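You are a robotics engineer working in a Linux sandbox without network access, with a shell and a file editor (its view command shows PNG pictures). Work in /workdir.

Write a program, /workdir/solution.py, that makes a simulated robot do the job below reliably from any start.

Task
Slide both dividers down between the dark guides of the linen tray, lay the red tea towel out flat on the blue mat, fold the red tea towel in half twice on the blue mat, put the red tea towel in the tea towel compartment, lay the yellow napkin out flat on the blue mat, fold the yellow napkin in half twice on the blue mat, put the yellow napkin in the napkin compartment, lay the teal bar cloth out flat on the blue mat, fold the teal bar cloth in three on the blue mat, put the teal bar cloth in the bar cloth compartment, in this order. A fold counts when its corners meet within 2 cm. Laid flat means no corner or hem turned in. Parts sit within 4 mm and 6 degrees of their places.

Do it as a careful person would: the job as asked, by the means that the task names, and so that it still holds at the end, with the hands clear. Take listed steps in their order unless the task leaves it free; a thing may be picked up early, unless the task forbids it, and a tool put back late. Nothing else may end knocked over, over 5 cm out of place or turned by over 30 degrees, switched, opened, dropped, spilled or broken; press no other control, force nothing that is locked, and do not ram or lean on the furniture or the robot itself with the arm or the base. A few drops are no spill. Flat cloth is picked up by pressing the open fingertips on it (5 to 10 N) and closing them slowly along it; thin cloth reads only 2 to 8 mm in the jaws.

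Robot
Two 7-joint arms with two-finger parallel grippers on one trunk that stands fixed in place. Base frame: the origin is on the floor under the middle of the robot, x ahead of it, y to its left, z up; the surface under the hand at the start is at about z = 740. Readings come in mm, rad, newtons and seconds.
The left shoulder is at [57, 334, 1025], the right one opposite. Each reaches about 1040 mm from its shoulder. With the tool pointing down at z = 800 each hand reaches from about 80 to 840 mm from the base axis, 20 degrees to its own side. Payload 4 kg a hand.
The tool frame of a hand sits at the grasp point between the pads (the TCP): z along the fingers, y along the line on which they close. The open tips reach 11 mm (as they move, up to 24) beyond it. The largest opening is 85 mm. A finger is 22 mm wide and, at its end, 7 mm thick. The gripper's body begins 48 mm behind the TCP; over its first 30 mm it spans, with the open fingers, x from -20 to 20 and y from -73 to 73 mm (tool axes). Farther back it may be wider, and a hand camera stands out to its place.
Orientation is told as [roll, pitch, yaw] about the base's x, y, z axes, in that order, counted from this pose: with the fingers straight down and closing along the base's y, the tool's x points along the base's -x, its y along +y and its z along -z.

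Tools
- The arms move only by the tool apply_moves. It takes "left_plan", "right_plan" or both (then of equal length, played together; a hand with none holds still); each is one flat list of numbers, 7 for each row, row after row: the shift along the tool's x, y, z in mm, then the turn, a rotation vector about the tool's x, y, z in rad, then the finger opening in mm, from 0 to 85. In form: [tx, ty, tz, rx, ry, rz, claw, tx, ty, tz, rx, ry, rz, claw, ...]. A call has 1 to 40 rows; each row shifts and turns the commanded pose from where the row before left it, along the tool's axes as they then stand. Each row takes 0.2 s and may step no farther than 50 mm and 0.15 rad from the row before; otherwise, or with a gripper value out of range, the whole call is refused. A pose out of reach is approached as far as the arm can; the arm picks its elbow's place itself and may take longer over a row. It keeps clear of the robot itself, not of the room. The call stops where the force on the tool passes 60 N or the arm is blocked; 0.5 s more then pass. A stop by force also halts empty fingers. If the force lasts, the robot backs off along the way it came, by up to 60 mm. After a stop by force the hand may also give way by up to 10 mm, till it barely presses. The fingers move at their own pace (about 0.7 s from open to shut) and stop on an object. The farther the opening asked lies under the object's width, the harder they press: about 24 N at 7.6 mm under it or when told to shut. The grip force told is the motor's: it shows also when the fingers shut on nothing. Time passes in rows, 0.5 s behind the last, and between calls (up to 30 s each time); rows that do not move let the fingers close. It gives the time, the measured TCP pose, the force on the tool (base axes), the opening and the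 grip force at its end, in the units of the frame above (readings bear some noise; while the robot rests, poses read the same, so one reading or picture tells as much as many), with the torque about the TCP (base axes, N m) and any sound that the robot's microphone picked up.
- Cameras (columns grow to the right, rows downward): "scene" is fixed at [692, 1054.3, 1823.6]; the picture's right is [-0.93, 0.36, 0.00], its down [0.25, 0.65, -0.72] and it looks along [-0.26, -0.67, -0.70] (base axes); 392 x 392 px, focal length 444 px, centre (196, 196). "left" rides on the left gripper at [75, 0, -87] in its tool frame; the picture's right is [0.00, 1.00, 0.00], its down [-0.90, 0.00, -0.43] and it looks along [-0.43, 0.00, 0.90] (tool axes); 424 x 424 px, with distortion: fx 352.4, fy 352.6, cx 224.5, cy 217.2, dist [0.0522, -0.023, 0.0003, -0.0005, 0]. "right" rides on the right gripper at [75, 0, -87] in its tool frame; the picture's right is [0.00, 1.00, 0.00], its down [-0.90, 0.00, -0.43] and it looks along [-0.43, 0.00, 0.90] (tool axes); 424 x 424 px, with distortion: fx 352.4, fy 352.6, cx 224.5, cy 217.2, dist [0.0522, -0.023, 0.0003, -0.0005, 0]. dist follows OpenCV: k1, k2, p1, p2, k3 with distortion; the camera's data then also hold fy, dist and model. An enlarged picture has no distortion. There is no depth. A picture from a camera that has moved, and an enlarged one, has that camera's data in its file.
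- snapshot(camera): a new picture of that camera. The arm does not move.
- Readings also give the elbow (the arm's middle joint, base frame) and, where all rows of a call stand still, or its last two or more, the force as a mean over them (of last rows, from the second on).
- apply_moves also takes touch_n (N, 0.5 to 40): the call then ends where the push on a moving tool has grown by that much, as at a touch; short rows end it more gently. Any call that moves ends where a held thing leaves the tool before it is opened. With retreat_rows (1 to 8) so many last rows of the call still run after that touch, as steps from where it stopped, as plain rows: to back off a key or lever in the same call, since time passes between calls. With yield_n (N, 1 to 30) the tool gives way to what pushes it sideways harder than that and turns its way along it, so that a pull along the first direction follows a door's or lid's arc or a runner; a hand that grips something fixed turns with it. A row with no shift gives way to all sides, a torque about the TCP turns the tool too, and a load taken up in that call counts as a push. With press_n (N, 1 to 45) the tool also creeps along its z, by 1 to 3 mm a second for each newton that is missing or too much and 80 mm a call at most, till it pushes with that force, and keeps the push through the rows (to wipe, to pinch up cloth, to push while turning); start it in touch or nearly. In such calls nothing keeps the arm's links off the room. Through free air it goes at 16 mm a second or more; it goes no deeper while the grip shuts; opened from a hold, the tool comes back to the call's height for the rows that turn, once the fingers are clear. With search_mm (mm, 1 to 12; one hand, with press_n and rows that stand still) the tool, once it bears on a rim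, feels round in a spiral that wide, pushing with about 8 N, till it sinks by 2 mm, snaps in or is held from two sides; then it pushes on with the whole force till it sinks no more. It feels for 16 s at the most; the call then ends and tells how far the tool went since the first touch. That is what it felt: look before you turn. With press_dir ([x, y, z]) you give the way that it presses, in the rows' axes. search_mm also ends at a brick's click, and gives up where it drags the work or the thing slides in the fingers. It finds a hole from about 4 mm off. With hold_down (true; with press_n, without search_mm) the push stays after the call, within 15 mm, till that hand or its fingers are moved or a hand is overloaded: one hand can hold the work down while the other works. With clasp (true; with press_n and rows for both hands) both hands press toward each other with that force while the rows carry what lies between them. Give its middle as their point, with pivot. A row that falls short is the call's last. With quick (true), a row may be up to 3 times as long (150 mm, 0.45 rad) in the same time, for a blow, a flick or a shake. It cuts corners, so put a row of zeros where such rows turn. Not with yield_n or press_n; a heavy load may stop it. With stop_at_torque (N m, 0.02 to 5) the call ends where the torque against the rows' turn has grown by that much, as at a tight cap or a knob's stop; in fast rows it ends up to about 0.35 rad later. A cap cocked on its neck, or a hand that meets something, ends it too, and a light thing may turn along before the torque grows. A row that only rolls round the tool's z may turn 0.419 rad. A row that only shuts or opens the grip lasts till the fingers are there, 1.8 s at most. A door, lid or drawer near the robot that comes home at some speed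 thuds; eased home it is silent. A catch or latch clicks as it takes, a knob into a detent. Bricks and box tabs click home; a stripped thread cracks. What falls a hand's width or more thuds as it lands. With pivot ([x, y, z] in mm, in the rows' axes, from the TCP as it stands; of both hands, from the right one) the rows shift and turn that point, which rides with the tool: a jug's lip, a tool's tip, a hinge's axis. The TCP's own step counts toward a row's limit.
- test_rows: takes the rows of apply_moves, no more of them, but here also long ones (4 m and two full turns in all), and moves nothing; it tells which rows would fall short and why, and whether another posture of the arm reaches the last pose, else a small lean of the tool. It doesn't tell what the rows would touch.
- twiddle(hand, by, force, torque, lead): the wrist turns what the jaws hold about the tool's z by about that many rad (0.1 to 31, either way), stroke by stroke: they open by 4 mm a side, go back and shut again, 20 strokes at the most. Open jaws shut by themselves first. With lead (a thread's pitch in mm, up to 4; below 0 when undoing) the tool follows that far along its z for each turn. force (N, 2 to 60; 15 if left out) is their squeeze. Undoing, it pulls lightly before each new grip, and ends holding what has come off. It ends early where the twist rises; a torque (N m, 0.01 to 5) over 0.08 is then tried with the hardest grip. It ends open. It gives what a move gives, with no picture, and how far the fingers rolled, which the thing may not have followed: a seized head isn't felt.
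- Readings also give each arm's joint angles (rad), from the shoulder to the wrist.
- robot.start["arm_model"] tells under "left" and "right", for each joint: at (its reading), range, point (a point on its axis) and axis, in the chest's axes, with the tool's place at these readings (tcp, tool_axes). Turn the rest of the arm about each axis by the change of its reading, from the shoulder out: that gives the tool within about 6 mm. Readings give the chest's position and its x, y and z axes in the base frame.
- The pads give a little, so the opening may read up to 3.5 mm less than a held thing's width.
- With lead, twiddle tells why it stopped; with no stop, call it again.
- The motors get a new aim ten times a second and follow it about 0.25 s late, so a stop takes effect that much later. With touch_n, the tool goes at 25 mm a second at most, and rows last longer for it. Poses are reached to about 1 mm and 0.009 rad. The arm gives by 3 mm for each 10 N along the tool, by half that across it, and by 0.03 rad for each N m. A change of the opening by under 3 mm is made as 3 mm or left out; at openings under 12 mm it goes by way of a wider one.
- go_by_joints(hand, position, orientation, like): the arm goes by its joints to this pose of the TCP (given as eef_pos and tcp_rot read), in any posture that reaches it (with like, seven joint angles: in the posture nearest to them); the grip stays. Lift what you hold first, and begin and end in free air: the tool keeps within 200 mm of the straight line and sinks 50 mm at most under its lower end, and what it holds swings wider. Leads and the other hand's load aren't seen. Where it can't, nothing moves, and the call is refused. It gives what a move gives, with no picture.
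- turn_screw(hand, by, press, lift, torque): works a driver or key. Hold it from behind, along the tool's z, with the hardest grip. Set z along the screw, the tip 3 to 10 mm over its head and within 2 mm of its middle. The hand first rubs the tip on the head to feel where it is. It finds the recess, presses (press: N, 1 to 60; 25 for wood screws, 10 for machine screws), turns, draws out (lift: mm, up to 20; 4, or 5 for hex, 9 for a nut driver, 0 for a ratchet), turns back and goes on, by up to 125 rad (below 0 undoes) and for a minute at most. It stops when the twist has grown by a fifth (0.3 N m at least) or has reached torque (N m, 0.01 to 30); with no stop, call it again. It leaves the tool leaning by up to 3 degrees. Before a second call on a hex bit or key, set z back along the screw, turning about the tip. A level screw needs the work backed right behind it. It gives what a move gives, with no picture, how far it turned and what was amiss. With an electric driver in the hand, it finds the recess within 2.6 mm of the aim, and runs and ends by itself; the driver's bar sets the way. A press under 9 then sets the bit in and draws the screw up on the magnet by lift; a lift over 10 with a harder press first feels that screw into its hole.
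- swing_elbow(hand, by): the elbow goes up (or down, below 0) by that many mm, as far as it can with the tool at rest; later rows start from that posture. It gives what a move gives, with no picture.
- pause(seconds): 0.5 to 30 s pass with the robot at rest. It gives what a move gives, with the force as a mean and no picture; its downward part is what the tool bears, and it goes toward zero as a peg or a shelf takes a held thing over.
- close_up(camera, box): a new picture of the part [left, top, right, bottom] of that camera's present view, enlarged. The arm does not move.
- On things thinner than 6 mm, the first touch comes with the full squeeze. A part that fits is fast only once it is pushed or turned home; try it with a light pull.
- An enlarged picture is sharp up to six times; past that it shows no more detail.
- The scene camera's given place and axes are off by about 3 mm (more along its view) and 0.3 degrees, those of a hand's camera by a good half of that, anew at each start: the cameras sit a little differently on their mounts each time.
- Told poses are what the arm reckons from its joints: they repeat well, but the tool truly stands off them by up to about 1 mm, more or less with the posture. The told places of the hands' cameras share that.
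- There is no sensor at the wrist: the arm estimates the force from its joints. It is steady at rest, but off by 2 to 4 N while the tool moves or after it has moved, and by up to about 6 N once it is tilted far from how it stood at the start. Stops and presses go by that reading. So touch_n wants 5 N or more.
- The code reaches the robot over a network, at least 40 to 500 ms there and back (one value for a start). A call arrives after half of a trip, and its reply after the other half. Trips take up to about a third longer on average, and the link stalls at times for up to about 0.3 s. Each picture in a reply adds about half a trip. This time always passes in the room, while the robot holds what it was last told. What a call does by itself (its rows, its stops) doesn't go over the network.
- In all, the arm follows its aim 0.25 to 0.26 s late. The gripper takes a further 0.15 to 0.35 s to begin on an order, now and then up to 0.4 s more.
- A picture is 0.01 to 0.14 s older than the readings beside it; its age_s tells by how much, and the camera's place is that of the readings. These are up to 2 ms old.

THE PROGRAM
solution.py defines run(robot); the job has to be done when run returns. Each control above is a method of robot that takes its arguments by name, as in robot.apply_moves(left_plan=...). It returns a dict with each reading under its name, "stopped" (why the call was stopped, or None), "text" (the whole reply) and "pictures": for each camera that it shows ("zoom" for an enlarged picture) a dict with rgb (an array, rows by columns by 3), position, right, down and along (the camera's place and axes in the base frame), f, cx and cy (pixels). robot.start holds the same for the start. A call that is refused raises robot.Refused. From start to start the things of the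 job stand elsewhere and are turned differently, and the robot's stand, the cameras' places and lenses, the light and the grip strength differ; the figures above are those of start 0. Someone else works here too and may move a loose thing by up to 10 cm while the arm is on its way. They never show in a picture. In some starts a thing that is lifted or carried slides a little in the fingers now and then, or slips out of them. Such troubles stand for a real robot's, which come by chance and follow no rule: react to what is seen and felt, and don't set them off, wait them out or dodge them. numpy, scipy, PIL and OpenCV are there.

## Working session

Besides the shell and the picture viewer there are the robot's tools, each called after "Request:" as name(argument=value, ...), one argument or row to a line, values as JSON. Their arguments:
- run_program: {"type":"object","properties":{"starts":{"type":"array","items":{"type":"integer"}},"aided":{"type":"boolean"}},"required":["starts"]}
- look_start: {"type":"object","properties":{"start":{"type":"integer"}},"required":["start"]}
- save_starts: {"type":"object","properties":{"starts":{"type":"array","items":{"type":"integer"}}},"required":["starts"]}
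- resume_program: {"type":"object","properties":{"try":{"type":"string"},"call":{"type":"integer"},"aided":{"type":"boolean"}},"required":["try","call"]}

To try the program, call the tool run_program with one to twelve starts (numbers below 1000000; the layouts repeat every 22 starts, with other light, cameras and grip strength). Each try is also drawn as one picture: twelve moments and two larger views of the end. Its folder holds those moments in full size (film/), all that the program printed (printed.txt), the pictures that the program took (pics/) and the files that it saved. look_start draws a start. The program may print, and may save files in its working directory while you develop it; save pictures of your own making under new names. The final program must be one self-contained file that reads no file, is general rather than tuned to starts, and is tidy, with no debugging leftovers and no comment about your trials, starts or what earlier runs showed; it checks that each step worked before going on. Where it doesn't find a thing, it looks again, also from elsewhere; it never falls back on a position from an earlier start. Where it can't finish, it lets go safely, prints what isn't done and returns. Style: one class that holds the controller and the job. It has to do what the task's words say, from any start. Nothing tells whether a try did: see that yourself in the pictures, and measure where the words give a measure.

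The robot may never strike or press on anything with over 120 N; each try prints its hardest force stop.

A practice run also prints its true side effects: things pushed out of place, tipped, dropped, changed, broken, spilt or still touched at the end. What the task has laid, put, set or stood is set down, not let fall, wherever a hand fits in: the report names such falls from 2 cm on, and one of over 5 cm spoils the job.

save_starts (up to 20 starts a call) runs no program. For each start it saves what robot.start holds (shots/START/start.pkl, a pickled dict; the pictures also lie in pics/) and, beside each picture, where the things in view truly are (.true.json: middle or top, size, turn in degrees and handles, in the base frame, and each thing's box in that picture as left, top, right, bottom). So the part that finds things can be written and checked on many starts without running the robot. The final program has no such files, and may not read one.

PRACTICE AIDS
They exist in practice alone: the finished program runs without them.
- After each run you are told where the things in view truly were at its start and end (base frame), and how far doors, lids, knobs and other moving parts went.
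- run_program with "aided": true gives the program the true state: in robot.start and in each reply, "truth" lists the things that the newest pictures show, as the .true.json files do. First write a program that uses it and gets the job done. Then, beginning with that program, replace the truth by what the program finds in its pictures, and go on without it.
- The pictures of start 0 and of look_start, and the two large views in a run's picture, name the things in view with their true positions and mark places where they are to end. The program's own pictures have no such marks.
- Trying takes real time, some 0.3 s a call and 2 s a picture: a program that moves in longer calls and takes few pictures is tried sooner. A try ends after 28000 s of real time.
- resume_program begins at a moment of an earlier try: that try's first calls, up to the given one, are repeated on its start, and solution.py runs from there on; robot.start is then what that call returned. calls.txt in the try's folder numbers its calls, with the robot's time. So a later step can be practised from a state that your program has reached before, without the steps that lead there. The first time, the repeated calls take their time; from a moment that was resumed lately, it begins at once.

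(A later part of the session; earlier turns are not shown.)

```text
Trouble in folding and putting away the teal bar cloth: time is up before it has come out neat.
Not done: folding and putting away the teal bar cloth.

start 209: the program ran to its end; ended at 2672 s after 953 calls; force stops 2, the hardest at 77 N; side effects: none; picture: runs/080_start209/film.png
truly, at the start (base frame, mm): bamboo divider middle [675.0, -34.0, 766.0], turned -95.0 degrees; bamboo divider middle [725.0, -39.0, 766.0], turned -95.0 degrees; red tea towel middle [659.0, 399.0, 756.0], its own corners [[733.0, 463.0, 741.0], [771.0, 413.0, 741.0], [734.0, 328.0, 744.0], [523.0, 409.0, 741.0]], 25% lying open; blue mat top [440.0, 10.0, 742.0], turned -90.0 degrees; tea towel compartment top [676.0, -410.0, 748.0], turned -90.0 degrees; yellow napkin middle [340.0, 385.0, 756.0], its own corners [[298.0, 452.0, 741.0], [294.0, 324.0, 743.0], [390.0, 268.0, 744.0], [398.0, 448.0, 741.0]], 34% lying open; napkin compartment top [495.0, -410.0, 748.0], turned -90.0 degrees; teal bar cloth middle [730.0, 153.0, 767.0], its own corners [[789.0, 167.0, 744.0], [705.0, 96.0, 744.0], [777.0, 131.0, 778.0], [678.0, 249.0, 743.0]], 25% lying open; bar cloth compartment top [344.0, -410.0, 748.0], turned -90.0 degrees; bamboo linen tray middle [525.0, -410.0, 764.0], turned -90.0 degrees; divider rest middle [700.0, -37.0, 750.0], turned -95.0 degrees
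truly, at the end (base frame, mm): bamboo divider middle [570.0, -377.0, 768.0], turned -90.0 degrees; bamboo divider middle [390.0, -377.0, 768.0], turned -90.0 degrees; red tea towel middle [432.0, 18.0, 760.0], its own corners [[379.0, 1.0, 747.0], [472.0, 33.0, 743.0], [455.0, 84.0, 755.0], [480.0, 27.0, 747.0]], 16% lying open; blue mat top [440.0, 10.0, 742.0], turned -90.0 degrees; tea towel compartment top [661.0, -379.0, 748.0], turned -90.0 degrees; yellow napkin middle [340.0, 385.0, 756.0], its own corners [[298.0, 452.0, 741.0], [293.0, 324.0, 743.0], [390.0, 268.0, 743.0], [398.0, 448.0, 741.0]], 34% lying open; napkin compartment top [480.0, -379.0, 748.0], turned -90.0 degrees; teal bar cloth middle [714.0, 150.0, 759.0], its own corners [[792.0, 163.0, 744.0], [698.0, 97.0, 745.0], [610.0, 68.0, 767.0], [669.0, 249.0, 743.0]], 40% lying open; bar cloth compartment top [329.0, -379.0, 748.0], turned -90.0 degrees; bamboo linen tray middle [510.0, -379.0, 764.0], turned -90.0 degrees
313 s: the red tea towel is taken up, 2.0 mm thick in a bite of 32 mm.
629 s: the red tea towel lies flat.
657 s: the red tea towel is folded once.
707 s: the red tea towel is folded twice.
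711 s: the red tea towel has its corners 23 mm apart.
732 s: the red tea towel is taken up, 2.0 mm thick in a bite of 32 mm.
891 s: the red tea towel does not lie neat.
916 s: the red tea towel is taken up, 2.0 mm thick in a bite of 44 mm.
1598 s: the red tea towel does not lie neat.
1683 s: the red tea towel is taken up, 2.8 mm thick in a bite of 44 mm.
1901 s: the red tea towel lies flat.
1930 s: the red tea towel is folded once.
1983 s: the red tea towel is folded twice.
1988 s: the red tea towel has its corners 14 mm apart.
2022 s: the red tea towel is folded twice.
2026 s: the red tea towel has its corners 14 mm apart.
2096 s: the red tea towel has its corners 64 mm apart.
2120 s: the red tea towel is taken up, 2.0 mm thick in a bite of 32 mm.
2459 s: the red tea towel does not lie neat.
2480 s: the red tea towel is taken up, 7.3 mm thick in a bite of 44 mm.
2652 s: the red tea towel does not lie neat.
Trouble in folding and putting away the red tea towel: time is up before it has come out neat.
Not done: folding and putting away the red tea towel; folding and putting away the yellow napkin; folding and putting away the teal bar cloth.

start 210: the program ran to its end; ended at 2459 s after 925 calls; force stops 0; side effects: none; picture: runs/080_start210/film.png
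truly, at the start (base frame, mm): bamboo divider middle [672.0, -78.0, 766.0], turned -89.0 degrees; bamboo divider middle [722.0, -77.0, 766.0], turned -89.0 degrees; red tea towel middle [633.0, 453.0, 757.0], its own corners [[698.0, 509.0, 741.0], [743.0, 468.0, 751.0], [677.0, 361.0, 749.0], [502.0, 474.0, 741.0]], 23% lying open; blue mat top [440.0, 10.0, 742.0], turned -90.0 degrees; tea towel compartment top [676.0, -410.0, 748.0], turned -90.0 degrees; yellow napkin middle [364.0, 359.0, 756.0], its own corners [[343.0, 455.0, 741.0], [328.0, 322.0, 741.0], [381.0, 238.0, 756.0], [426.0, 463.0, 741.0]], 34% lying open; napkin compartment top [495.0, -410.0, 748.0], turned -90.0 degrees; teal bar cloth middle [695.0, 179.0, 762.0], its own corners [[758.0, 196.0, 744.0], [694.0, 97.0, 746.0], [751.0, 162.0, 762.0], [639.0, 281.0, 744.0]], 27% lying open; bar cloth compartment top [344.0, -410.0, 748.0], turned -90.0 degrees; divider rest middle [697.0, -78.0, 750.0], turned -89.0 degrees; bamboo linen tray middle [525.0, -410.0, 764.0], turned -90.0 degrees
truly, at the end (base frame, mm): bamboo divider middle [585.0, -411.0, 768.0], turned -90.0 degrees; bamboo divider middle [404.0, -407.0, 768.0], turned -90.0 degrees; red tea towel middle [392.0, 50.0, 759.0], its own corners [[488.0, -25.0, 744.0], [367.0, 19.0, 758.0], [458.0, 74.0, 743.0], [471.0, 98.0, 743.0]], 21% lying open; blue mat top [440.0, 10.0, 742.0], turned -90.0 degrees; tea towel compartment top [676.0, -409.0, 748.0], turned -90.0 degrees; yellow napkin middle [364.0, 358.0, 756.0], its own corners [[343.0, 455.0, 741.0], [328.0, 322.0, 741.0], [380.0, 238.0, 753.0], [426.0, 464.0, 741.0]], 34% lying open; napkin compartment top [495.0, -409.0, 748.0], turned -90.0 degrees; teal bar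 cloth middle [695.0, 179.0, 762.0], its own corners [[758.0, 196.0, 744.0], [694.0, 97.0, 746.0], [751.0, 162.0, 762.0], [639.0, 281.0, 744.0]], 27% lying open; bar cloth compartment top [344.0, -408.0, 748.0], turned -90.0 degrees; bamboo linen tray middle [525.0, -409.0, 764.0], turned -90.0 degrees
233 s: the red tea towel is taken up, 7.2 mm thick in a bite of 44 mm.
596 s: the red tea towel does not lie neat.
616 s: the red tea towel is taken up, 2.0 mm thick in a bite of 44 mm.
891 s: the red tea towel does not lie neat.
913 s: the red tea towel is taken up, 2.3 mm thick in a bite of 44 mm.
1351 s: the red tea towel does not lie neat.
1425 s: the red tea towel is taken up, 5.2 mm thick in a bite of 44 mm.
1928 s: the red tea towel does not lie neat.
1981 s: the red tea towel is taken up, 2.0 mm thick in a bite of 28 mm.
2222 s: the red tea towel does not lie neat.
2281 s: the red tea towel is taken up, 2.0 mm thick in a bite of 28 mm.
2441 s: the red tea towel does not lie neat.
Trouble in folding and putting away the red tea towel: time is up before it has come out neat.
Not done: folding and putting away the red tea towel; folding and putting away the yellow napkin; folding and putting away the teal bar cloth.

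start 211: the program ran to its end; ended at 2200 s after 1044 calls; force stops 0; side effects: none; picture: runs/080_start211/film.png
truly, at the start (base frame, mm): bamboo divider middle [725.0, -168.0, 766.0], turned -80.0 degrees; bamboo divider middle [774.0, -160.0, 766.0], turned -80.0 degrees; red tea towel middle [662.0, 315.0, 758.0], its own corners [[751.0, 336.0, 741.0], [758.0, 265.0, 741.0], [698.0, 208.0, 741.0], [553.0, 363.0, 750.0]], 23% lying open; blue mat top [440.0, -90.0, 742.0], turned -90.0 degrees; tea towel compartment top [676.0, -510.0, 748.0], turned -90.0 degrees; yellow napkin middle [368.0, 321.0, 756.0], its own corners [[320.0, 402.0, 741.0], [333.0, 264.0, 742.0], [401.0, 288.0, 784.0], [410.0, 398.0, 741.0]], 32% lying open; napkin compartment top [495.0, -510.0, 748.0], turned -90.0 degrees; teal bar cloth middle [751.0, 57.0, 762.0], its own corners [[815.0, 68.0, 744.0], [734.0, -24.0, 747.0], [804.0, 39.0, 770.0], [702.0, 164.0, 743.0]], 26% lying open; bar cloth compartment top [344.0, -510.0, 748.0], turned -90.0 degrees; bamboo linen tray middle [525.0, -510.0, 764.0], turned -90.0 degrees; divider rest middle [749.0, -164.0, 750.0], turned -80.0 degrees
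truly, at the end (base frame, mm): bamboo divider middle [586.0, -511.0, 768.0], turned -90.0 degrees; bamboo divider middle [405.0, -512.0, 768.0], turned -90.0 degrees; red tea towel middle [682.0, -512.0, 756.0], its own corners [[615.0, -604.0, 760.0], [618.0, -591.0, 753.0], [631.0, -608.0, 765.0], [620.0, -609.0, 761.0]], 24% lying open; blue mat top [440.0, -90.0, 742.0], turned -90.0 degrees; tea towel compartment top [676.0, -510.0, 748.0], turned -90.0 degrees; yellow napkin middle [499.0, -457.0, 755.0], its own corners [[438.0, -514.0, 752.0], [436.0, -533.0, 749.0], [435.0, -531.0, 749.0], [446.0, -509.0, 751.0]], 26% lying open; napkin compartment top [495.0, -510.0, 748.0], turned -90.0 degrees; teal bar cloth middle [403.0, -129.0, 761.0], its own corners [[446.0, -68.0, 745.0], [455.0, -174.0, 775.0], [512.0, -174.0, 745.0], [394.0, -128.0, 746.0]], 31% lying open; bar cloth compartment top [344.0, -510.0, 748.0], turned -90.0 degrees; bamboo linen tray middle [525.0, -510.0, 764.0], turned -90.0 degrees
220 s: the red tea towel is taken up, 2.0 mm thick in a bite of 28 mm.
387 s: the red tea towel does not lie neat.
407 s: the red tea towel is taken up, 3.3 mm thick in a bite of 44 mm.
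466 s: the red tea towel does not lie neat.
490 s: the red tea towel is taken up, 2.4 mm thick in a bite of 32 mm.
600 s: the red tea towel does not lie neat.
620 s: the red tea towel is taken up, 2.0 mm thick in a bite of 44 mm.
687 s: the red tea towel does not lie neat.
741 s: the red tea towel is taken up, 2.0 mm thick in a bite of 28 mm.
873 s: the red tea towel lies flat.
898 s: the red tea towel is folded once.
940 s: the red tea towel is folded twice.
943 s: the red tea towel has its corners 22 mm apart.
961 s: the red tea towel is taken up, 2.0 mm thick in a bite of 32 mm.
1192 s: the red tea towel lies flat.
1213 s: the red tea towel is folded once.
1258 s: the red tea towel is folded twice.
1262 s: the red tea towel has its corners 28 mm apart.
1332 s: the red tea towel is taken up, 2.0 mm thick in a bite of 44 mm.
1401 s: the red tea towel does not lie neat.
1448 s: the red tea towel is taken up, 2.0 mm thick in a bite of 28 mm.
1662 s: the red tea towel lies flat.
1687 s: the red tea towel is folded once.
1732 s: the red tea towel is folded twice.
1735 s: the red tea towel has its corners 5 mm apart.
1755 s: the red tea towel is folded twice.
1757 s: the red tea towel has its corners 6 mm apart.
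1813 s: the red tea towel has its corners 18 mm apart.
1813 s: the red tea towel lies in its compartment.
1832 s: the yellow napkin is taken up, 4.8 mm thick in a bite of 44 mm.
1952 s: the yellow napkin lies flat.
1972 s: the yellow napkin is folded once.
2014 s: the yellow napkin is folded twice.
2017 s: the yellow napkin has its corners 23 mm apart.
2074 s: the yellow napkin has its corners 20 mm apart.
2074 s: the yellow napkin lies in its compartment.
2096 s: the teal bar cloth is taken up, 9.9 mm thick in a bite of 44 mm.
2184 s: the teal bar cloth does not lie neat.
Trouble in folding and putting away the teal bar cloth: time is up before it has come out neat.
Not done: folding and putting away the teal bar cloth.

start 212: the program ran to its end; ended at 2465 s after 857 calls; force stops 0; side effects: none; picture: runs/080_start212/film.png
truly, at the start (base frame, mm): bamboo divider middle [681.0, -198.0, 766.0], turned -93.0 degrees; bamboo divider middle [731.0, -201.0, 766.0], turned -93.0 degrees; red tea towel middle [643.0, 360.0, 756.0], its own corners [[734.0, 389.0, 741.0], [762.0, 333.0, 741.0], [678.0, 256.0, 742.0], [550.0, 441.0, 747.0]], 23% lying open; blue mat top [440.0, -90.0, 742.0], turned -90.0 degrees; tea towel compartment top [676.0, -510.0, 748.0], turned -90.0 degrees; yellow napkin middle [377.0, 307.0, 758.0], its own corners [[349.0, 382.0, 741.0], [338.0, 268.0, 742.0], [379.0, 202.0, 744.0], [432.0, 407.0, 741.0]], 30% lying open; napkin compartment top [495.0, -510.0, 748.0], turned -90.0 degrees; teal bar cloth middle [701.0, 60.0, 761.0], its own corners [[765.0, 57.0, 744.0], [689.0, 7.0, 742.0], [766.0, 49.0, 769.0], [669.0, 173.0, 743.0]], 27% lying open; bar cloth compartment top [344.0, -510.0, 748.0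], turned -90.0 degrees; bamboo linen tray middle [525.0, -510.0, 764.0], turned -90.0 degrees; divider rest middle [706.0, -199.0, 750.0], turned -93.0 degrees
truly, at the end (base frame, mm): bamboo divider middle [586.0, -511.0, 768.0], turned -90.0 degrees; bamboo divider middle [405.0, -512.0, 768.0], turned -90.0 degrees; red tea towel middle [677.0, -504.0, 752.0], its own corners [[609.0, -601.0, 749.0], [607.0, -602.0, 750.0], [609.0, -603.0, 755.0], [608.0, -594.0, 758.0]], 26% lying open; blue mat top [440.0, -90.0, 742.0], turned -90.0 degrees; tea towel compartment top [676.0, -510.0, 748.0], turned -90.0 degrees; yellow napkin middle [493.0, -453.0, 755.0], its own corners [[442.0, -533.0, 749.0], [423.0, -507.0, 750.0], [416.0, -502.0, 749.0], [440.0, -514.0, 751.0]], 27% lying open; napkin compartment top [495.0, -510.0, 748.0], turned -90.0 degrees; teal bar cloth middle [701.0, 60.0, 761.0], its own corners [[765.0, 57.0, 744.0], [689.0, 7.0, 742.0], [766.0, 48.0, 769.0], [667.0, 173.0, 743.0]], 27% lying open; bar cloth compartment top [344.0, -510.0, 748.0], turned -90.0 degrees; bamboo linen tray middle [525.0, -510.0, 764.0], turned -90.0 degrees
208 s: the red tea towel is taken up, 2.5 mm thick in a bite of 32 mm.
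587 s: the red tea towel does not lie neat.
609 s: the red tea towel is taken up, 1.9 mm thick in a bite of 44 mm.
936 s: the red tea towel does not lie neat.
962 s: the red tea towel is taken up, 1.9 mm thick in a bite of 44 mm.
1037 s: the red tea towel does not lie neat.
1088 s: the red tea towel is taken up, 1.9 mm thick in a bite of 38 mm.
1368 s: the red tea towel does not lie neat.
1387 s: the red tea towel is taken up, 1.9 mm thick in a bite of 44 mm.
1564 s: the red tea towel lies flat.
1606 s: the red tea towel does not lie neat.
1630 s: the red tea towel is taken up, 2.5 mm thick in a bite of 44 mm.
1878 s: the red tea towel lies flat.
1903 s: the red tea towel is folded once.
1954 s: the red tea towel is folded twice.
1959 s: the red tea towel has its corners 14 mm apart.
1982 s: the red tea towel is folded twice.
1986 s: the red tea towel has its corners 16 mm apart.
2054 s: the red tea towel has its corners 12 mm apart.
2054 s: the red tea towel lies in its compartment.
2080 s: the yellow napkin is taken up, 4.0 mm thick in a bite of 44 mm.
2302 s: the yellow napkin lies flat.
2327 s: the yellow napkin is folded once.
2377 s: the yellow napkin is folded twice.
2380 s: the yellow napkin has its corners 19 mm apart.
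2448 s: the yellow napkin has its corners 41 mm apart.
Trouble in folding and putting away the yellow napkin: time is up before it has come out neat.
Not done: folding and putting away the yellow napkin; folding and putting away the teal bar cloth.

start 213: the program ran to its end; ended at 2425 s after 1046 calls; force stops 0; side effects: none; picture: runs/080_start213/film.png
truly, at the start (base frame, mm): bamboo divider middle [698.0, -191.0, 766.0], turned -88.0 degrees; bamboo divider middle [747.0, -189.0, 766.0], turned -88.0 degrees; red tea towel middle [637.0, 341.0, 761.0], its own corners [[712.0, 396.0, 741.0], [750.0, 344.0, 747.0], [682.0, 291.0, 741.0], [546.0, 403.0, 741.0]], 23% lying open; blue mat top [440.0, -90.0, 742.0], turned -90.0 degrees; tea towel compartment top [676.0, -510.0, 748.0], turned -90.0 degrees; yellow napkin middle [354.0, 324.0, 756.0], its own corners [[332.0, 409.0, 741.0], [308.0, 276.0, 742.0], [391.0, 210.0, 754.0], [386.0, 435.0, 741.0]], 33% lying open; napkin compartment top [495.0, -510.0, 748.0], turned -90.0 degrees; teal bar cloth middle [756.0, 67.0, 762.0], its own corners [[819.0, 45.0, 750.0], [727.0, -13.0, 744.0], [799.0, 44.0, 774.0], [734.0, 185.0, 743.0]], 25% lying open; bar cloth compartment top [344.0, -510.0, 748.0], turned -90.0 degrees; bamboo linen tray middle [525.0, -510.0, 764.0], turned -90.0 degrees; divider rest middle [722.0, -190.0, 750.0], turned -88.0 degrees
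truly, at the end (base frame, mm): bamboo divider middle [586.0, -511.0, 768.0], turned -90.0 degrees; bamboo divider middle [405.0, -511.0, 768.0], turned -90.0 degrees; red tea towel middle [684.0, -498.0, 755.0], its own corners [[629.0, -595.0, 749.0], [603.0, -577.0, 749.0], [611.0, -594.0, 753.0], [621.0, -583.0, 774.0]], 25% lying open; blue mat top [440.0, -90.0, 742.0], turned -90.0 degrees; tea towel compartment top [676.0, -510.0, 748.0], turned -90.0 degrees; yellow napkin middle [387.0, -96.0, 759.0], its own corners [[395.0, -211.0, 751.0], [387.0, -129.0, 749.0], [419.0, -52.0, 746.0], [443.0, -45.0, 743.0]], 23% lying open; napkin compartment top [495.0, -510.0, 748.0], turned -90.0 degrees; teal bar cloth middle [756.0, 67.0, 762.0], its own corners [[819.0, 45.0, 750.0], [727.0, -13.0, 744.0], [799.0, 44.0, 774.0], [734.0, 185.0, 743.0]], 25% lying open; bar cloth compartment top [344.0, -510.0, 748.0], turned -90.0 degrees; bamboo linen tray middle [525.0, -510.0, 764.0], turned -90.0 degrees
184 s: the red tea towel is taken up, 2.0 mm thick in a bite of 32 mm.
525 s: the red tea towel does not lie neat.
593 s: the red tea towel is taken up, 4.4 mm thick in a bite of 44 mm.
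797 s: the red tea towel lies flat.
822 s: the red tea towel is folded once.
866 s: the red tea towel is folded twice.
869 s: the red tea towel has its corners 24 mm apart.
891 s: the red tea towel is taken up, 2.4 mm thick in a bite of 32 mm.
962 s: the red tea towel does not lie neat.
1046 s: the red tea towel is taken up, 2.4 mm thick in a bite of 44 mm.
1269 s: the red tea towel does not lie neat.
1290 s: the red tea towel is taken up, 2.4 mm thick in a bite of 44 mm.
1510 s: the red tea towel lies flat.
1534 s: the red tea towel is folded once.
1577 s: the red tea towel is folded twice.
1580 s: the red tea towel has its corners 19 mm apart.
1600 s: the red tea towel is folded twice.
1603 s: the red tea towel has its corners 19 mm apart.
1662 s: the red tea towel has its corners 18 mm apart.
1662 s: the red tea towel lies in its compartment.
1678 s: the yellow napkin is taken up, 0.8 mm thick in a bite of 44 mm.
1702 s: the yellow napkin does not lie neat.
1723 s: the yellow napkin is taken up, 2.4 mm thick in a bite of 44 mm.
1884 s: the yellow napkin does not lie neat.
1903 s: the yellow napkin is taken up, 2.0 mm thick in a bite of 44 mm.
2016 s: the yellow napkin does not lie neat.
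2052 s: the yellow napkin is taken up, 2.4 mm thick in a bite of 44 mm.
2159 s: the yellow napkin does not lie neat.
2196 s: the yellow napkin is taken up, 1.6 mm thick in a bite of 44 mm.
2408 s: the yellow napkin does not lie neat.
Trouble in folding and putting away the yellow napkin: time is up before it has come out neat.
Not done: folding and putting away the yellow napkin; folding and putting away the teal bar cloth.

start 214: the program ran to its end; ended at 1829 s after 767 calls; force stops 0; side effects: none; picture: runs/080_start214/film.png
truly, at the start (base frame, mm): bamboo divider middle [720.0, -78.0, 766.0], turned -80.0 degrees; bamboo divider middle [769.0, -69.0, 766.0], turned -80.0 degrees; red tea towel middle [630.0, 439.0, 759.0], its own corners [[723.0, 472.0, 741.0], [761.0, 417.0, 748.0], [679.0, 350.0, 741.0], [534.0, 508.0, 741.0]], 24% lying open; blue mat top [440.0, 10.0, 742.0], turned -90.0 degrees; tea towel compartment top [676.0, -410.0, 748.0], turned -90.0 degrees; yellow napkin middle [354.0, 381.0, 757.0], its own corners [[361.0, 462.0, 741.0], [305.0, 335.0, 741.0], [363.0, 280.0, 774.0], [408.0, 455.0, 741.0]], 27% lying open; napkin compartment top [495.0, -410.0, 748.0], turned -90.0 degrees; teal bar cloth middle [737.0, 159.0, 763.0], its own corners [[810.0, 166.0, 743.0], [731.0, 94.0, 745.0], [802.0, 140.0, 779.0], [681.0, 274.0, 743.0]], 27% lying open; bar cloth compartment top [344.0, -410.0, 748.0], turned -90.0 degrees; divider rest middle [745.0, -74.0, 750.0], turned -80.0 degrees; bamboo linen tray middle [525.0, -410.0, 764.0], turned -90.0 degrees
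truly, at the end (base frame, mm): bamboo divider middle [586.0, -408.0, 768.0], turned -90.0 degrees; bamboo divider middle [405.0, -408.0, 768.0], turned -90.0 degrees; red tea towel middle [676.0, -401.0, 753.0], its own corners [[609.0, -497.0, 754.0], [607.0, -487.0, 753.0], [614.0, -505.0, 749.0], [612.0, -505.0, 751.0]], 26% lying open; blue mat top [440.0, 10.0, 742.0], turned -90.0 degrees; tea towel compartment top [676.0, -410.0, 748.0], turned -90.0 degrees; yellow napkin middle [497.0, -357.0, 757.0], its own corners [[433.0, -425.0, 753.0], [441.0, -417.0, 749.0], [435.0, -416.0, 758.0], [432.0, -417.0, 756.0]], 24% lying open; napkin compartment top [495.0, -410.0, 748.0], turned -90.0 degrees; teal bar cloth middle [349.0, -411.0, 761.0], its own corners [[396.0, -289.0, 753.0], [383.0, -524.0, 752.0], [312.0, -533.0, 770.0], [308.0, -293.0, 773.0]], 33% lying open; bar cloth compartment top [344.0, -410.0, 748.0], turned -90.0 degrees; bamboo linen tray middle [525.0, -410.0, 764.0], turned -90.0 degrees
235 s: the red tea towel is taken up, 3.5 mm thick in a bite of 44 mm.
305 s: the red tea towel does not lie neat.
324 s: the red tea towel is taken up, 2.0 mm thick in a bite of 32 mm.
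810 s: the red tea towel lies flat.
838 s: the red tea towel is folded once.
885 s: the red tea towel is folded twice.
888 s: the red tea towel has its corners 12 mm apart.
909 s: the red tea towel is folded twice.
913 s: the red tea towel has its corners 14 mm apart.
976 s: the red tea towel has its corners 19 mm apart.
976 s: the red tea towel lies in its compartment.
993 s: the yellow napkin is taken up, 4.0 mm thick in a bite of 44 mm.
1100 s: the yellow napkin does not lie neat.
1119 s: the yellow napkin is taken up, 4.4 mm thick in a bite of 44 mm.
1273 s: the yellow napkin does not lie neat.
1293 s: the yellow napkin is taken up, 2.0 mm thick in a bite of 44 mm.
1418 s: the yellow napkin lies flat.
1465 s: the yellow napkin is folded once.
1512 s: the yellow napkin is folded twice.
1515 s: the yellow napkin has its corners 9 mm apart.
1581 s: the yellow napkin has its corners 15 mm apart.
1581 s: the yellow napkin lies in its compartment.
1604 s: the teal bar cloth is taken up, 5.9 mm thick in a bite of 44 mm.
1770 s: the teal bar cloth lies flat.
1790 s: the teal bar cloth is folded once.
1826 s: the teal bar cloth lies in its compartment.
The dividers are in, and the three cloths lie folded in their compartments.
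```

```bash
cd /workdir && grep -n "is taken up" dev/*.py solution.py; cat dev/build.sh; cat dev/final.py; grep -n "PATIENCE" solution.py
```

```text
dev/final_080.py:1302:                self.report(colour, f"is taken up, {self.width(hand):.1f} mm thick in a bite of {opening} mm")
dev/job.py:1305:                self.report(colour, f"is taken up, {self.width(hand):.1f} mm thick in a bite of {opening} mm")
dev/p4_cloth.py:172:                self.report(colour, f"is taken up, {self.width(hand):.1f} mm thick in a bite of {opening} mm")
solution.py:1302:                self.report(colour, f"is taken up, {self.width(hand):.1f} mm thick in a bite of {opening} mm")
#!/bin/bash
cd /workdir/dev && cat p[0-9]_*.py > job.py && python3 -c "import job"
"""Build the single-file solution from job.py: final.py PATIENCE"""
import re, sys
s = open('/workdir/dev/job.py').read()
s = s.replace(' and self.hook("hung", "left")', '')
s = s.replace('    def hook(self, tag, *what):\n        return True\n\n', '')
s = re.sub(r'\n *self\.hook\(.*\)(?=\n)', '', s)
assert 'hook' not in s
s = s.replace('PATIENCE = 25000.0          #', ('PATIENCE = %.1f' % float(sys.argv[1])).ljust(28) + '#')
open('/workdir/solution.py', 'w').write(s)
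45:PATIENCE = 5700.0           # s by the clock, after which no cloth is begun anew
1842:        return (time.time() - self.begun) / PATIENCE
```

```bash
cd /workdir && wc -l solution.py && grep -n "#" solution.py | head -150; grep -n "print(\|self.report(\|open(\|truth\|imwrite\|\.save(" solution.py
```

```text
1890 solution.py
20:REACH = (270.0, 715.0)      # shoulder to wrist, with a margin
21:TIP = 24.5                  # shut fingertips beyond the TCP
22:CAMERA = np.array([75., 0., -87. - TIP])    # from the fingertips, along the tool's axes
25:OUTWARD = 1.5 * np.pi       # yaw (times SIDE) with the camera on the hand's own side
26:# Balls that cover a hand: x, y, z from the fingertips along the tool's axes, and the radius.
30:# Places on the fingers, opened by 38 mm, that must pass a hanging corner freely.
40:SLOTS = (60.5, -120.5)      # along the tray, from its middle
41:# Height of the middle, pitch and roll of a divider that rests on the tray's floor, on a rim, or on the guides.
44:INSET = 50.0                # from a folded cloth's open side to where its end is held
45:PATIENCE = 5700.0           # s by the clock, after which no cloth is begun anew
46:# Crinkles may shorten the side of a flat cloth by so much.  The upper leaves drift toward the spine as they are
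47:# folded over and carried.  A compartment is a stretch along the tray.  A cloth is due at that share of the patience.
55:# ---------------------------------------------------------------------- geometry
208:# ---------------------------------------------------------------------- pictures
380:            # A raised corner lies over the near end of the gap under it.
407:# A box is the vector [x, y, z, yaw, pitch, roll].  A view is a camera's place, a level, and the
408:# points on that level behind the outline of what the camera sees of bamboo.
476:    # ------------------------------------------------------------------ moving
618:    # ------------------------------------------------------------------ seeing
782:    # ------------------------------------------------------------------ the tray and its dividers
1133:    # ------------------------------------------------------------------ handling cloth
1243:    # ------------------------------------------------------------------ spreading
1244:    # The cloth is hung up by a pinch in its middle.  A corner that hangs out is taken flat between the
1245:    # pads, and the free hand runs down its hem to the next corner.  So no corner gets a crease.
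1566:    # ------------------------------------------------------------------ folding
1676:    # ------------------------------------------------------------------ putting away
1732:    # ------------------------------------------------------------------ the job
1734:    # A check weighs each flaw against its limit.  The limits widen by `leeway` when a cloth is overdue.
418:def footprint(box, size):
979:        if outlined < 50 and depth_in(footprint(self.tray, TRAY), box[:2]) < 0:
1100:                self.obstacles = [footprint(np.r_[(found[0] + found[1])[:3] / 2, found[0][3], 0, 0], np.array([180, 100, 20]))]
1116:                lost = depth_in(footprint(self.tray, TRAY), near) > -60 and attempt % 3 != 0
1131:            lost = not stood and depth_in(footprint(self.tray, TRAY), near) > -100
1256:            depth_in(box, spot) < -28 for box in self.obstacles + [footprint(self.tray, TRAY)])
1302:                self.report(colour, f"is taken up, {self.width(hand):.1f} mm thick in a bite of {opening} mm")
1497:        cramped = {"left": 0, "right": np.interp(end[1] - width / 2 - footprint(self.tray, TRAY)[:, 1].max(), [80, 200], [0.45, 0])}
1772:        if depth_in(footprint(self.tray, TRAY), tip) > 0:
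1780:        self.report(colour, f"has its corners {spread:.0f} mm apart")
1799:        room = quad[2:, 1].mean() - footprint(self.tray, TRAY)[:, 1].max()
1827:            self.report(colour, "does not lie neat" if stage is None else ("lies flat", "is folded once", "is folded twice")[stage])
1838:        print(f"{self.reading['time_s']:.0f} s: the {CLOTHS[colour]['name']} {state}.")
1854:                return self.report(colour, "lies in its compartment")
1870:                print(f"Trouble in {name}: {trouble}.")
1884:            print(f"Not done: {'; '.join(step[0] for step in steps)}.")
1886:            print("The dividers are in, and the three cloths lie folded in their compartments.")
```

View /workdir/runs/080_start207/film.png

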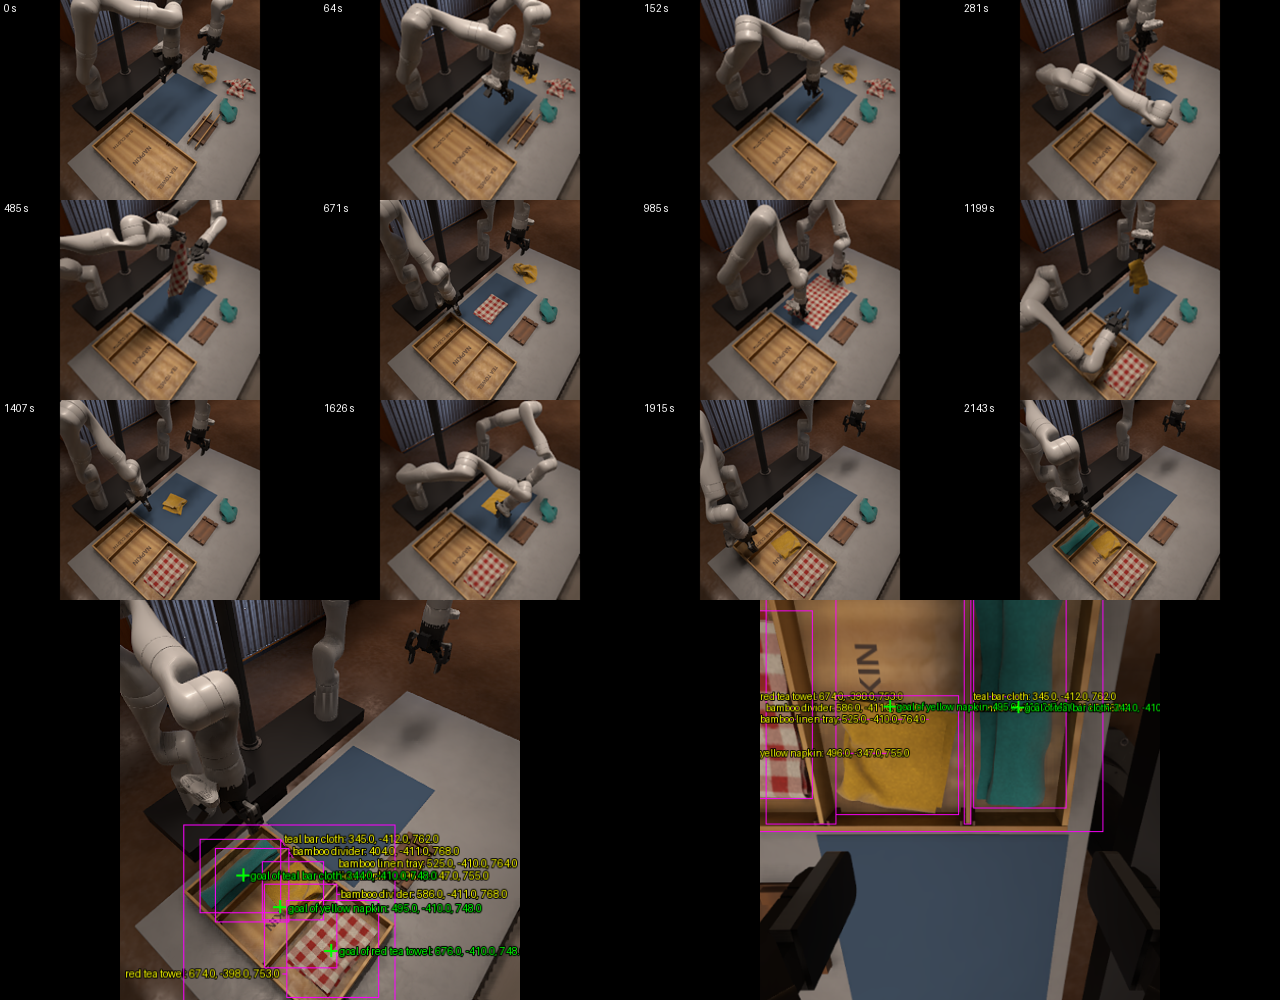

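```bash
cd /workdir && sed -n 150,180p dev/p4_cloth.py && sed -i '/is taken up, {self.width(hand)/d' dev/p4_cloth.py && bash dev/build.sh && python3 dev/final.py 25000 && python3 -c "import solution; print('import ok')" ; diff dev/final_080.py solution.py; sed -n 1292,1308p solution.py; sed -n 1,54p solution.py; sed -n 1730,1890p solution.py
```

```text
            for hand, across in itertools.product(HANDS, (AHEAD, LEFTWARD)):
                for yaw in yaws_across(hand, spots[index], across) if merits[index] > 8 else ():
                    stations = [(pose_at(spots[index], self.level, yaw), 20), (pose_at(spots[index], self.level + 60, yaw), 20),
                                (pose_at((3 * spots[index] + self.work_place()) / 4, self.level + 0.8 * diagonal, yaw), 1),
                                (pose_at(self.work_place(), self.level + min(diagonal, 420), SIDE[hand] * 0.85 * np.pi), 1)]
                    drafts.append(([({hand: pose}, rocking) for pose, rocking in stations], 0.3 * (hand == "right") - merits[index] / 100))
        way, _ = best_way(drafts, 6)
        if way is None:
            raise RuntimeError(f"the {CLOTHS[colour]['name']} is out of reach")
        return way

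    def hang_up(self, shape, colour):
        """Hold a cloth up over the mat.  Gives the hand that has it, or None.

        Of an oblong cloth that lies in layers, light and narrow pinches try for the top one: by that it falls open."""
        (width, depth), thickness = CLOTHS[colour]["size"], CLOTHS[colour]["thickness"]
        light = (32, 38, 28) if width > depth and shape["area"] < 0.6 * width * depth else ()
        for opening, most, force in [(opening, 1.35 * thickness, 6) for opening in light] + [(44, None, 10)]:
            way = self.plan_hang(shape, colour)
            (hand,) = way[0]
            self.travel({OTHER[hand]: self.rest_pose(OTHER[hand])})
            if self.pinch(way[0], opening, pile=14, most=most, force=force):
                self.report(colour, f"is taken up, {self.width(hand):.1f} mm thick in a bite of {opening} mm")
                return hand if self.move(*way[2:], step=35) and self.holds([hand]) else None
        return None

    def side_view(self, hand, colour, azimuth):
        """Look from the side at a cloth that hangs low over the mat.

        Gives the camera's place; for each downward tip of the outline, the lines of sight to it and
        to its edges; and a test that tells which places the cloth may fill."""
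import ok
45c45
< PATIENCE = 5700.0           # s by the clock, after which no cloth is begun anew
---
> PATIENCE = 25000.0          # s by the clock, after which no cloth is begun anew
1302d1301
<                 self.report(colour, f"is taken up, {self.width(hand):.1f} mm thick in a bite of {opening} mm")
        """Hold a cloth up over the mat.  Gives the hand that has it, or None.

        Of an oblong cloth that lies in layers, light and narrow pinches try for the top one: by that it falls open."""
        (width, depth), thickness = CLOTHS[colour]["size"], CLOTHS[colour]["thickness"]
        light = (32, 38, 28) if width > depth and shape["area"] < 0.6 * width * depth else ()
        for opening, most, force in [(opening, 1.35 * thickness, 6) for opening in light] + [(44, None, 10)]:
            way = self.plan_hang(shape, colour)
            (hand,) = way[0]
            self.travel({OTHER[hand]: self.rest_pose(OTHER[hand])})
            if self.pinch(way[0], opening, pile=14, most=most, force=force):
                return hand if self.move(*way[2:], step=35) and self.holds([hand]) else None
        return None

    def side_view(self, hand, colour, azimuth):
        """Look from the side at a cloth that hangs low over the mat.

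        Gives the camera's place; for each downward tip of the outline, the lines of sight to it and
"""Fit the dividers into the linen tray, then spread, fold and put away three cloths.

Lengths are in mm and angles in rad, in the base frame.  A pose is the vector
[x, y, z, yaw, lean_x, lean_y]: the place of the shut fingertips, the turn about the vertical
(not wrapped, as the wrist cannot pass its stop) and the way in which the wrist leans over.
"""
import itertools
import time

import cv2
import numpy as np
from scipy import ndimage, optimize
from scipy.spatial.transform import Rotation

HANDS = ("left", "right")
SIDE = {"left": 1, "right": -1}
OTHER = {"left": "right", "right": "left"}
SHOULDER = {"left": np.array([58., 334., 1025.]), "right": np.array([58., -334., 1025.])}
UPPER_ARM, FOREARM, HAND = 421.0, 314.0, 334.0
REACH = (270.0, 715.0)      # shoulder to wrist, with a margin
TIP = 24.5                  # shut fingertips beyond the TCP
CAMERA = np.array([75., 0., -87. - TIP])    # from the fingertips, along the tool's axes
DOWN = np.diag([-1., 1., -1.])
AHEAD, LEFTWARD = np.eye(2)
OUTWARD = 1.5 * np.pi       # yaw (times SIDE) with the camera on the hand's own side
# Balls that cover a hand: x, y, z from the fingertips along the tool's axes, and the radius.
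HAND_BALLS = np.array([[0, 24, -10, 14], [0, -24, -10, 14], [0, 36, -50, 20], [0, -36, -50, 20], [0, 40, -85, 28],
                       [0, -40, -85, 28], [0, 0, -120, 55], [62, 0, -130, 35], [40, 20, -190, 38], [40, -20, -190, 38],
                       [0, 0, -190, 52], [0, 0, -255, 50], [0, 0, -HAND, 55]], float)
# Places on the fingers, opened by 38 mm, that must pass a hanging corner freely.
JAWS = np.array([(x, way * y, z) for way in (1, -1) for x in (-11, 3) for y, z in ((19, 0), (26, 0), (19, -18), (19, -36), (36, -50))], float)
NEAR_TIP = np.array(list(itertools.product((-3, 0, 3), (-3, 0, 3), (3, 8))), float)
ARM_RADII = np.r_[HAND_BALLS[:, 3], [55.] * 4]

MAT_SIZE = np.array([360., 480.])
MAT_TINT = np.array([-0.27, 0.245])
TRAY = np.array([493., 296., 48.])
INSIDE = np.array([477., 280.])
DIVIDER = np.array([277., 6., 40.])
SLOTS = (60.5, -120.5)      # along the tray, from its middle
# Height of the middle, pitch and roll of a divider that rests on the tray's floor, on a rim, or on the guides.
LIES = [(height + 20 * ends, 0.16 * way, roll) for height, roll in ((28, 0), (11, np.pi / 2))
        for ends, way in ((0, 0), (0.7, 1), (0.7, -1), (1, 1), (1, -1), (2, 0))]
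INSET = 50.0                # from a folded cloth's open side to where its end is held
PATIENCE = 25000.0          # s by the clock, after which no cloth is begun anew
# Crinkles may shorten the side of a flat cloth by so much.  The upper leaves drift toward the spine as they are
# folded over and carried.  A compartment is a stretch along the tray.  A cloth is due at that share of the patience.
CLOTHS = {
    "red": dict(name="red tea towel", size=(412., 273.), thickness=2., crinkle=12.5, leaves=4, drift=-1., compartment=(63.5, 238.5), due=0.1),
    "yellow": dict(name="yellow napkin", size=(275., 275.), thickness=2., crinkle=12., leaves=4, drift=3., compartment=(-117.5, 57.5), due=0.62),
    "teal": dict(name="teal bar cloth", size=(247., 247.), thickness=5., crinkle=13., leaves=3, compartment=(-238.5, -123.5), due=0.8),
}



    # ------------------------------------------------------------------ the job

    # A check weighs each flaw against its limit.  The limits widen by `leeway` when a cloth is overdue.

    def flat_quad(self, shape, colour, leeway):
        """The corners of a cloth that lies flat on the mat, else None."""
        size, (quad, misfit) = np.array(CLOTHS[colour]["size"]), quad_of(shape["outline"])
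        sides = np.sort(np.linalg.norm(quad - np.roll(quad, 1, 0), axis=1))
        blunt = max(np.linalg.norm(shape["outline"] - corner, axis=1).min() for corner in quad)
        flaws = np.array([350 * abs(1 - shape["area"] / size.prod()), 1.4 * misfit, 1.3 * blunt,
                          np.abs(np.repeat(np.sort(size), 2) - sides).max()]) / CLOTHS[colour]["crinkle"]
        return quad if max(flaws) < 1 + leeway / 4 and self.on_mat(quad, 8 + 25 * leeway).all() else None

    def folded_quad(self, shape, size, leeway):
        """The corners of a folded cloth whose leaves lie square on each other, else None."""
        quad, misfit = quad_of(shape["outline"])
        flaws = [abs(0.985 - shape["area"] / size.prod()) / 0.05, misfit / 11.5, excess_of(shape["outline"], size) / 8]
        return quad if max(flaws) < 1 + leeway else None

    def quad_in_tray(self, pic, colour, size, leeway):
        """The corners of a folded cloth that lies square in its compartment, else None."""
        places = grid(self.compartment(colour), (120, 170))
        tint, seen = sample(pic, places, self.level + 12)
        sure = colour_masks(tint, colour)[1] & seen
        inside = (places - self.tray[:2]) @ box_axes(self.tray)[:2, :2]
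        maybe = unlike_bamboo(tint, colour) & seen & (np.abs(inside) < INSIDE / 2 + 6).all(-1) & (distance_to(sure) < 26)
        patch = ndimage.binary_opening(ndimage.binary_fill_holes(ndimage.binary_closing(sure | maybe, iterations=2)), np.ones((15, 15)))
        if (patch & sure).sum() < 2000:
            return None
        patch = main_part(patch, sure)
        outline, (low, high), (along, across) = outline_of(patch, places), CLOTHS[colour]["compartment"], inside[patch].T
        beyond = max(low - along.min(), along.max() - high, np.abs(across).max() - INSIDE[1] / 2)
        flaws = [abs(0.975 - patch.sum() / size.prod()) / 0.14, excess_of(outline, size) / 23, beyond / 8]
        return quad_of(outline)[0] if max(flaws) < 1 + leeway else None

    def corners_meet(self, colour, quad, leeway):
        """Whether the corners of a twice folded cloth lie together.  The view is as slant as the tray's walls allow."""
        ends = self.ends_of(quad, -LEFTWARD)
        tip, axes = ends[1], np.array([unit(ends[0] - ends[1]), unit(ends[3] - ends[1])])
        room, z = np.full(2, np.inf), self.level + 4
        if depth_in(footprint(self.tray, TRAY), tip) > 0:
            room, z = axes @ (tip - self.compartment(colour)) + [np.ptp(CLOTHS[colour]["compartment"]) / 2, INSIDE[1] / 2], z + 6
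        eye = tip - 165 * np.clip(room / 50, (0.2, 0.3), (0.55, 1)) @ axes
        out = unit(eye - tip)
        pose = pose_at(eye - 96 * out, self.level + 80, wrapped(bearing(-out)) - 2 * np.pi, 0.2 * out)
        self.travel(eased({"right": pose})[0], 85)
        corners = np.array(leaf_corners(self.close_up("right", np.r_[tip + 18 * axes.sum(0), z], 52), colour, tip, axes, z))
        spread = np.linalg.norm(corners[:, None] - corners, axis=2).max() if len(corners) else np.inf
        self.report(colour, f"has its corners {spread:.0f} mm apart")
        return spread < 19.5 + 6 * leeway

    def is_put_away(self, colour, size, leeway):
        """Whether the folded cloth lies in its compartment, with its leaves square on each other."""
        for shift, yaw in ((50, np.pi - OUTWARD), (-50, -OUTWARD)):
            self.travel(eased({"right": pose_at(self.compartment(colour) + [0, shift], self.level + 260, yaw)})[0], 85)
            quad = self.quad_in_tray(self.picture("right"), colour, size, leeway)
            if quad is None:
                return False
        return CLOTHS[colour]["leaves"] == 3 or self.corners_meet(colour, quad, leeway)

    def put_away(self, colour, quad):
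        """Take the folded cloth a step toward its compartment.  True once it has been set down there."""
        if self.tray_has_moved():
            self.find_tray()
        if CLOTHS[colour]["leaves"] == 3:
            return self.carry_strip(colour, quad)
        quad = self.facing(quad, LEFTWARD)
        room = quad[2:, 1].mean() - footprint(self.tray, TRAY)[:, 1].max()
        if room < 160:
            self.slide("left", quad[:2].mean(0) - 30 * LEFTWARD, quad[1] - quad[0], (178 - room) * LEFTWARD)
            return False
        return self.carry(colour, quad)

    def fold_and_put_away(self, colour, leeway):
        """Fold a cloth that has been laid on the mat, and put it away.  True if it ends neat in its compartment.

        After each step, its outline on the mat tells whether the step is done, or can be tried again, or has spoilt it."""
        cloth = CLOTHS[colour]
        whole = np.array(cloth["size"])
        if cloth["leaves"] == 3:
            steps = [(whole, self.fold_in_three)]
            folded, slack = whole / [1, 3] + [0, cloth["thickness"]], leeway + 0.6
        else:
            steps = [(whole, self.lift_in_half), (whole / [1, 2], lambda quad: self.fold_end_over(colour, quad))]
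            folded, slack = whole / 2, leeway + 0.8
        steps.append((folded, lambda quad: self.put_away(colour, quad)))
        stages, tries = [0], np.zeros(len(steps))
        while tries.max() < 4:
            self.unwind()
            shape = self.look_at_mat(colour)
            if shape is None or not shape["whole"]:
                return False
            quads = {stage: self.folded_quad(shape, steps[stage][0], slack + 0.3 * (tries[stage] > 0)) if stage
                     else self.flat_quad(shape, colour, leeway) for stage in stages}
            stage = next((stage for stage in stages if quads[stage] is not None), None)
            self.report(colour, "does not lie neat" if stage is None else ("lies flat", "is folded once", "is folded twice")[stage])
            if stage is None or stage == 2 and not self.corners_meet(colour, quads[stage], leeway):
                self.last_seen = shape
                return False
            if steps[stage][1](quads[stage]):
                return self.is_put_away(colour, folded, leeway)
            tries[stage] += 1
            stages = range(stage, min(stage + 2, len(steps)))
        return False

    def report(self, colour, state):
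        print(f"{self.reading['time_s']:.0f} s: the {CLOTHS[colour]['name']} {state}.")

    def spent(self):
        """The share of the patience that is spent."""
        return (time.time() - self.begun) / PATIENCE

    def do_cloth(self, colour):
        """Spread a cloth, fold it and put it away, beginning anew whenever it does not come out neat."""
        self.last_seen = None
        while self.spent() < 1:
            self.unwind()
            shape, self.last_seen = self.last_seen or self.find_cloth(colour), None
            if not self.open_in_air(shape, colour):
                self.give_up_hold()
            overdue = (self.spent() - CLOTHS[colour]["due"]) / max(1 - self.spent(), 0.01)
            if self.fold_and_put_away(colour, np.clip(0.65 * overdue, 0, 2)):
                return self.report(colour, "lies in its compartment")
        raise RuntimeError("time is up before it has come out neat")

    def set_up(self):
        for hand in HANDS:
            self.take_posture(hand)
        self.find_mat()
        self.find_tray()

    def carry_out(self, name, step, *arguments):
        """Do a step, beginning anew with empty hands after a mishap.  True once it is done."""
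        for _ in range(5):
            try:
                step(*arguments)
                return True
            except Exception as trouble:
                print(f"Trouble in {name}: {trouble}.")
                self.give_up_hold()
            if self.spent() > 1:
                break
        return False

    def run(self):
        steps = [("finding the mat and the tray", self.set_up)]
        steps += [(f"fitting divider {number}", self.fit_divider, slot) for number, slot in enumerate(SLOTS, 1)]
        steps += [(f"folding and putting away the {cloth['name']}", self.do_cloth, colour) for colour, cloth in CLOTHS.items()]
        while steps and self.carry_out(*steps[0]):
            steps.pop(0)
        self.travel({hand: self.rest_pose(hand) for hand in HANDS}, 85)
        if steps:
            print(f"Not done: {'; '.join(step[0] for step in steps)}.")
        else:
            print("The dividers are in, and the three cloths lie folded in their compartments.")


def run(robot):
    LinenJob(robot).run()
```

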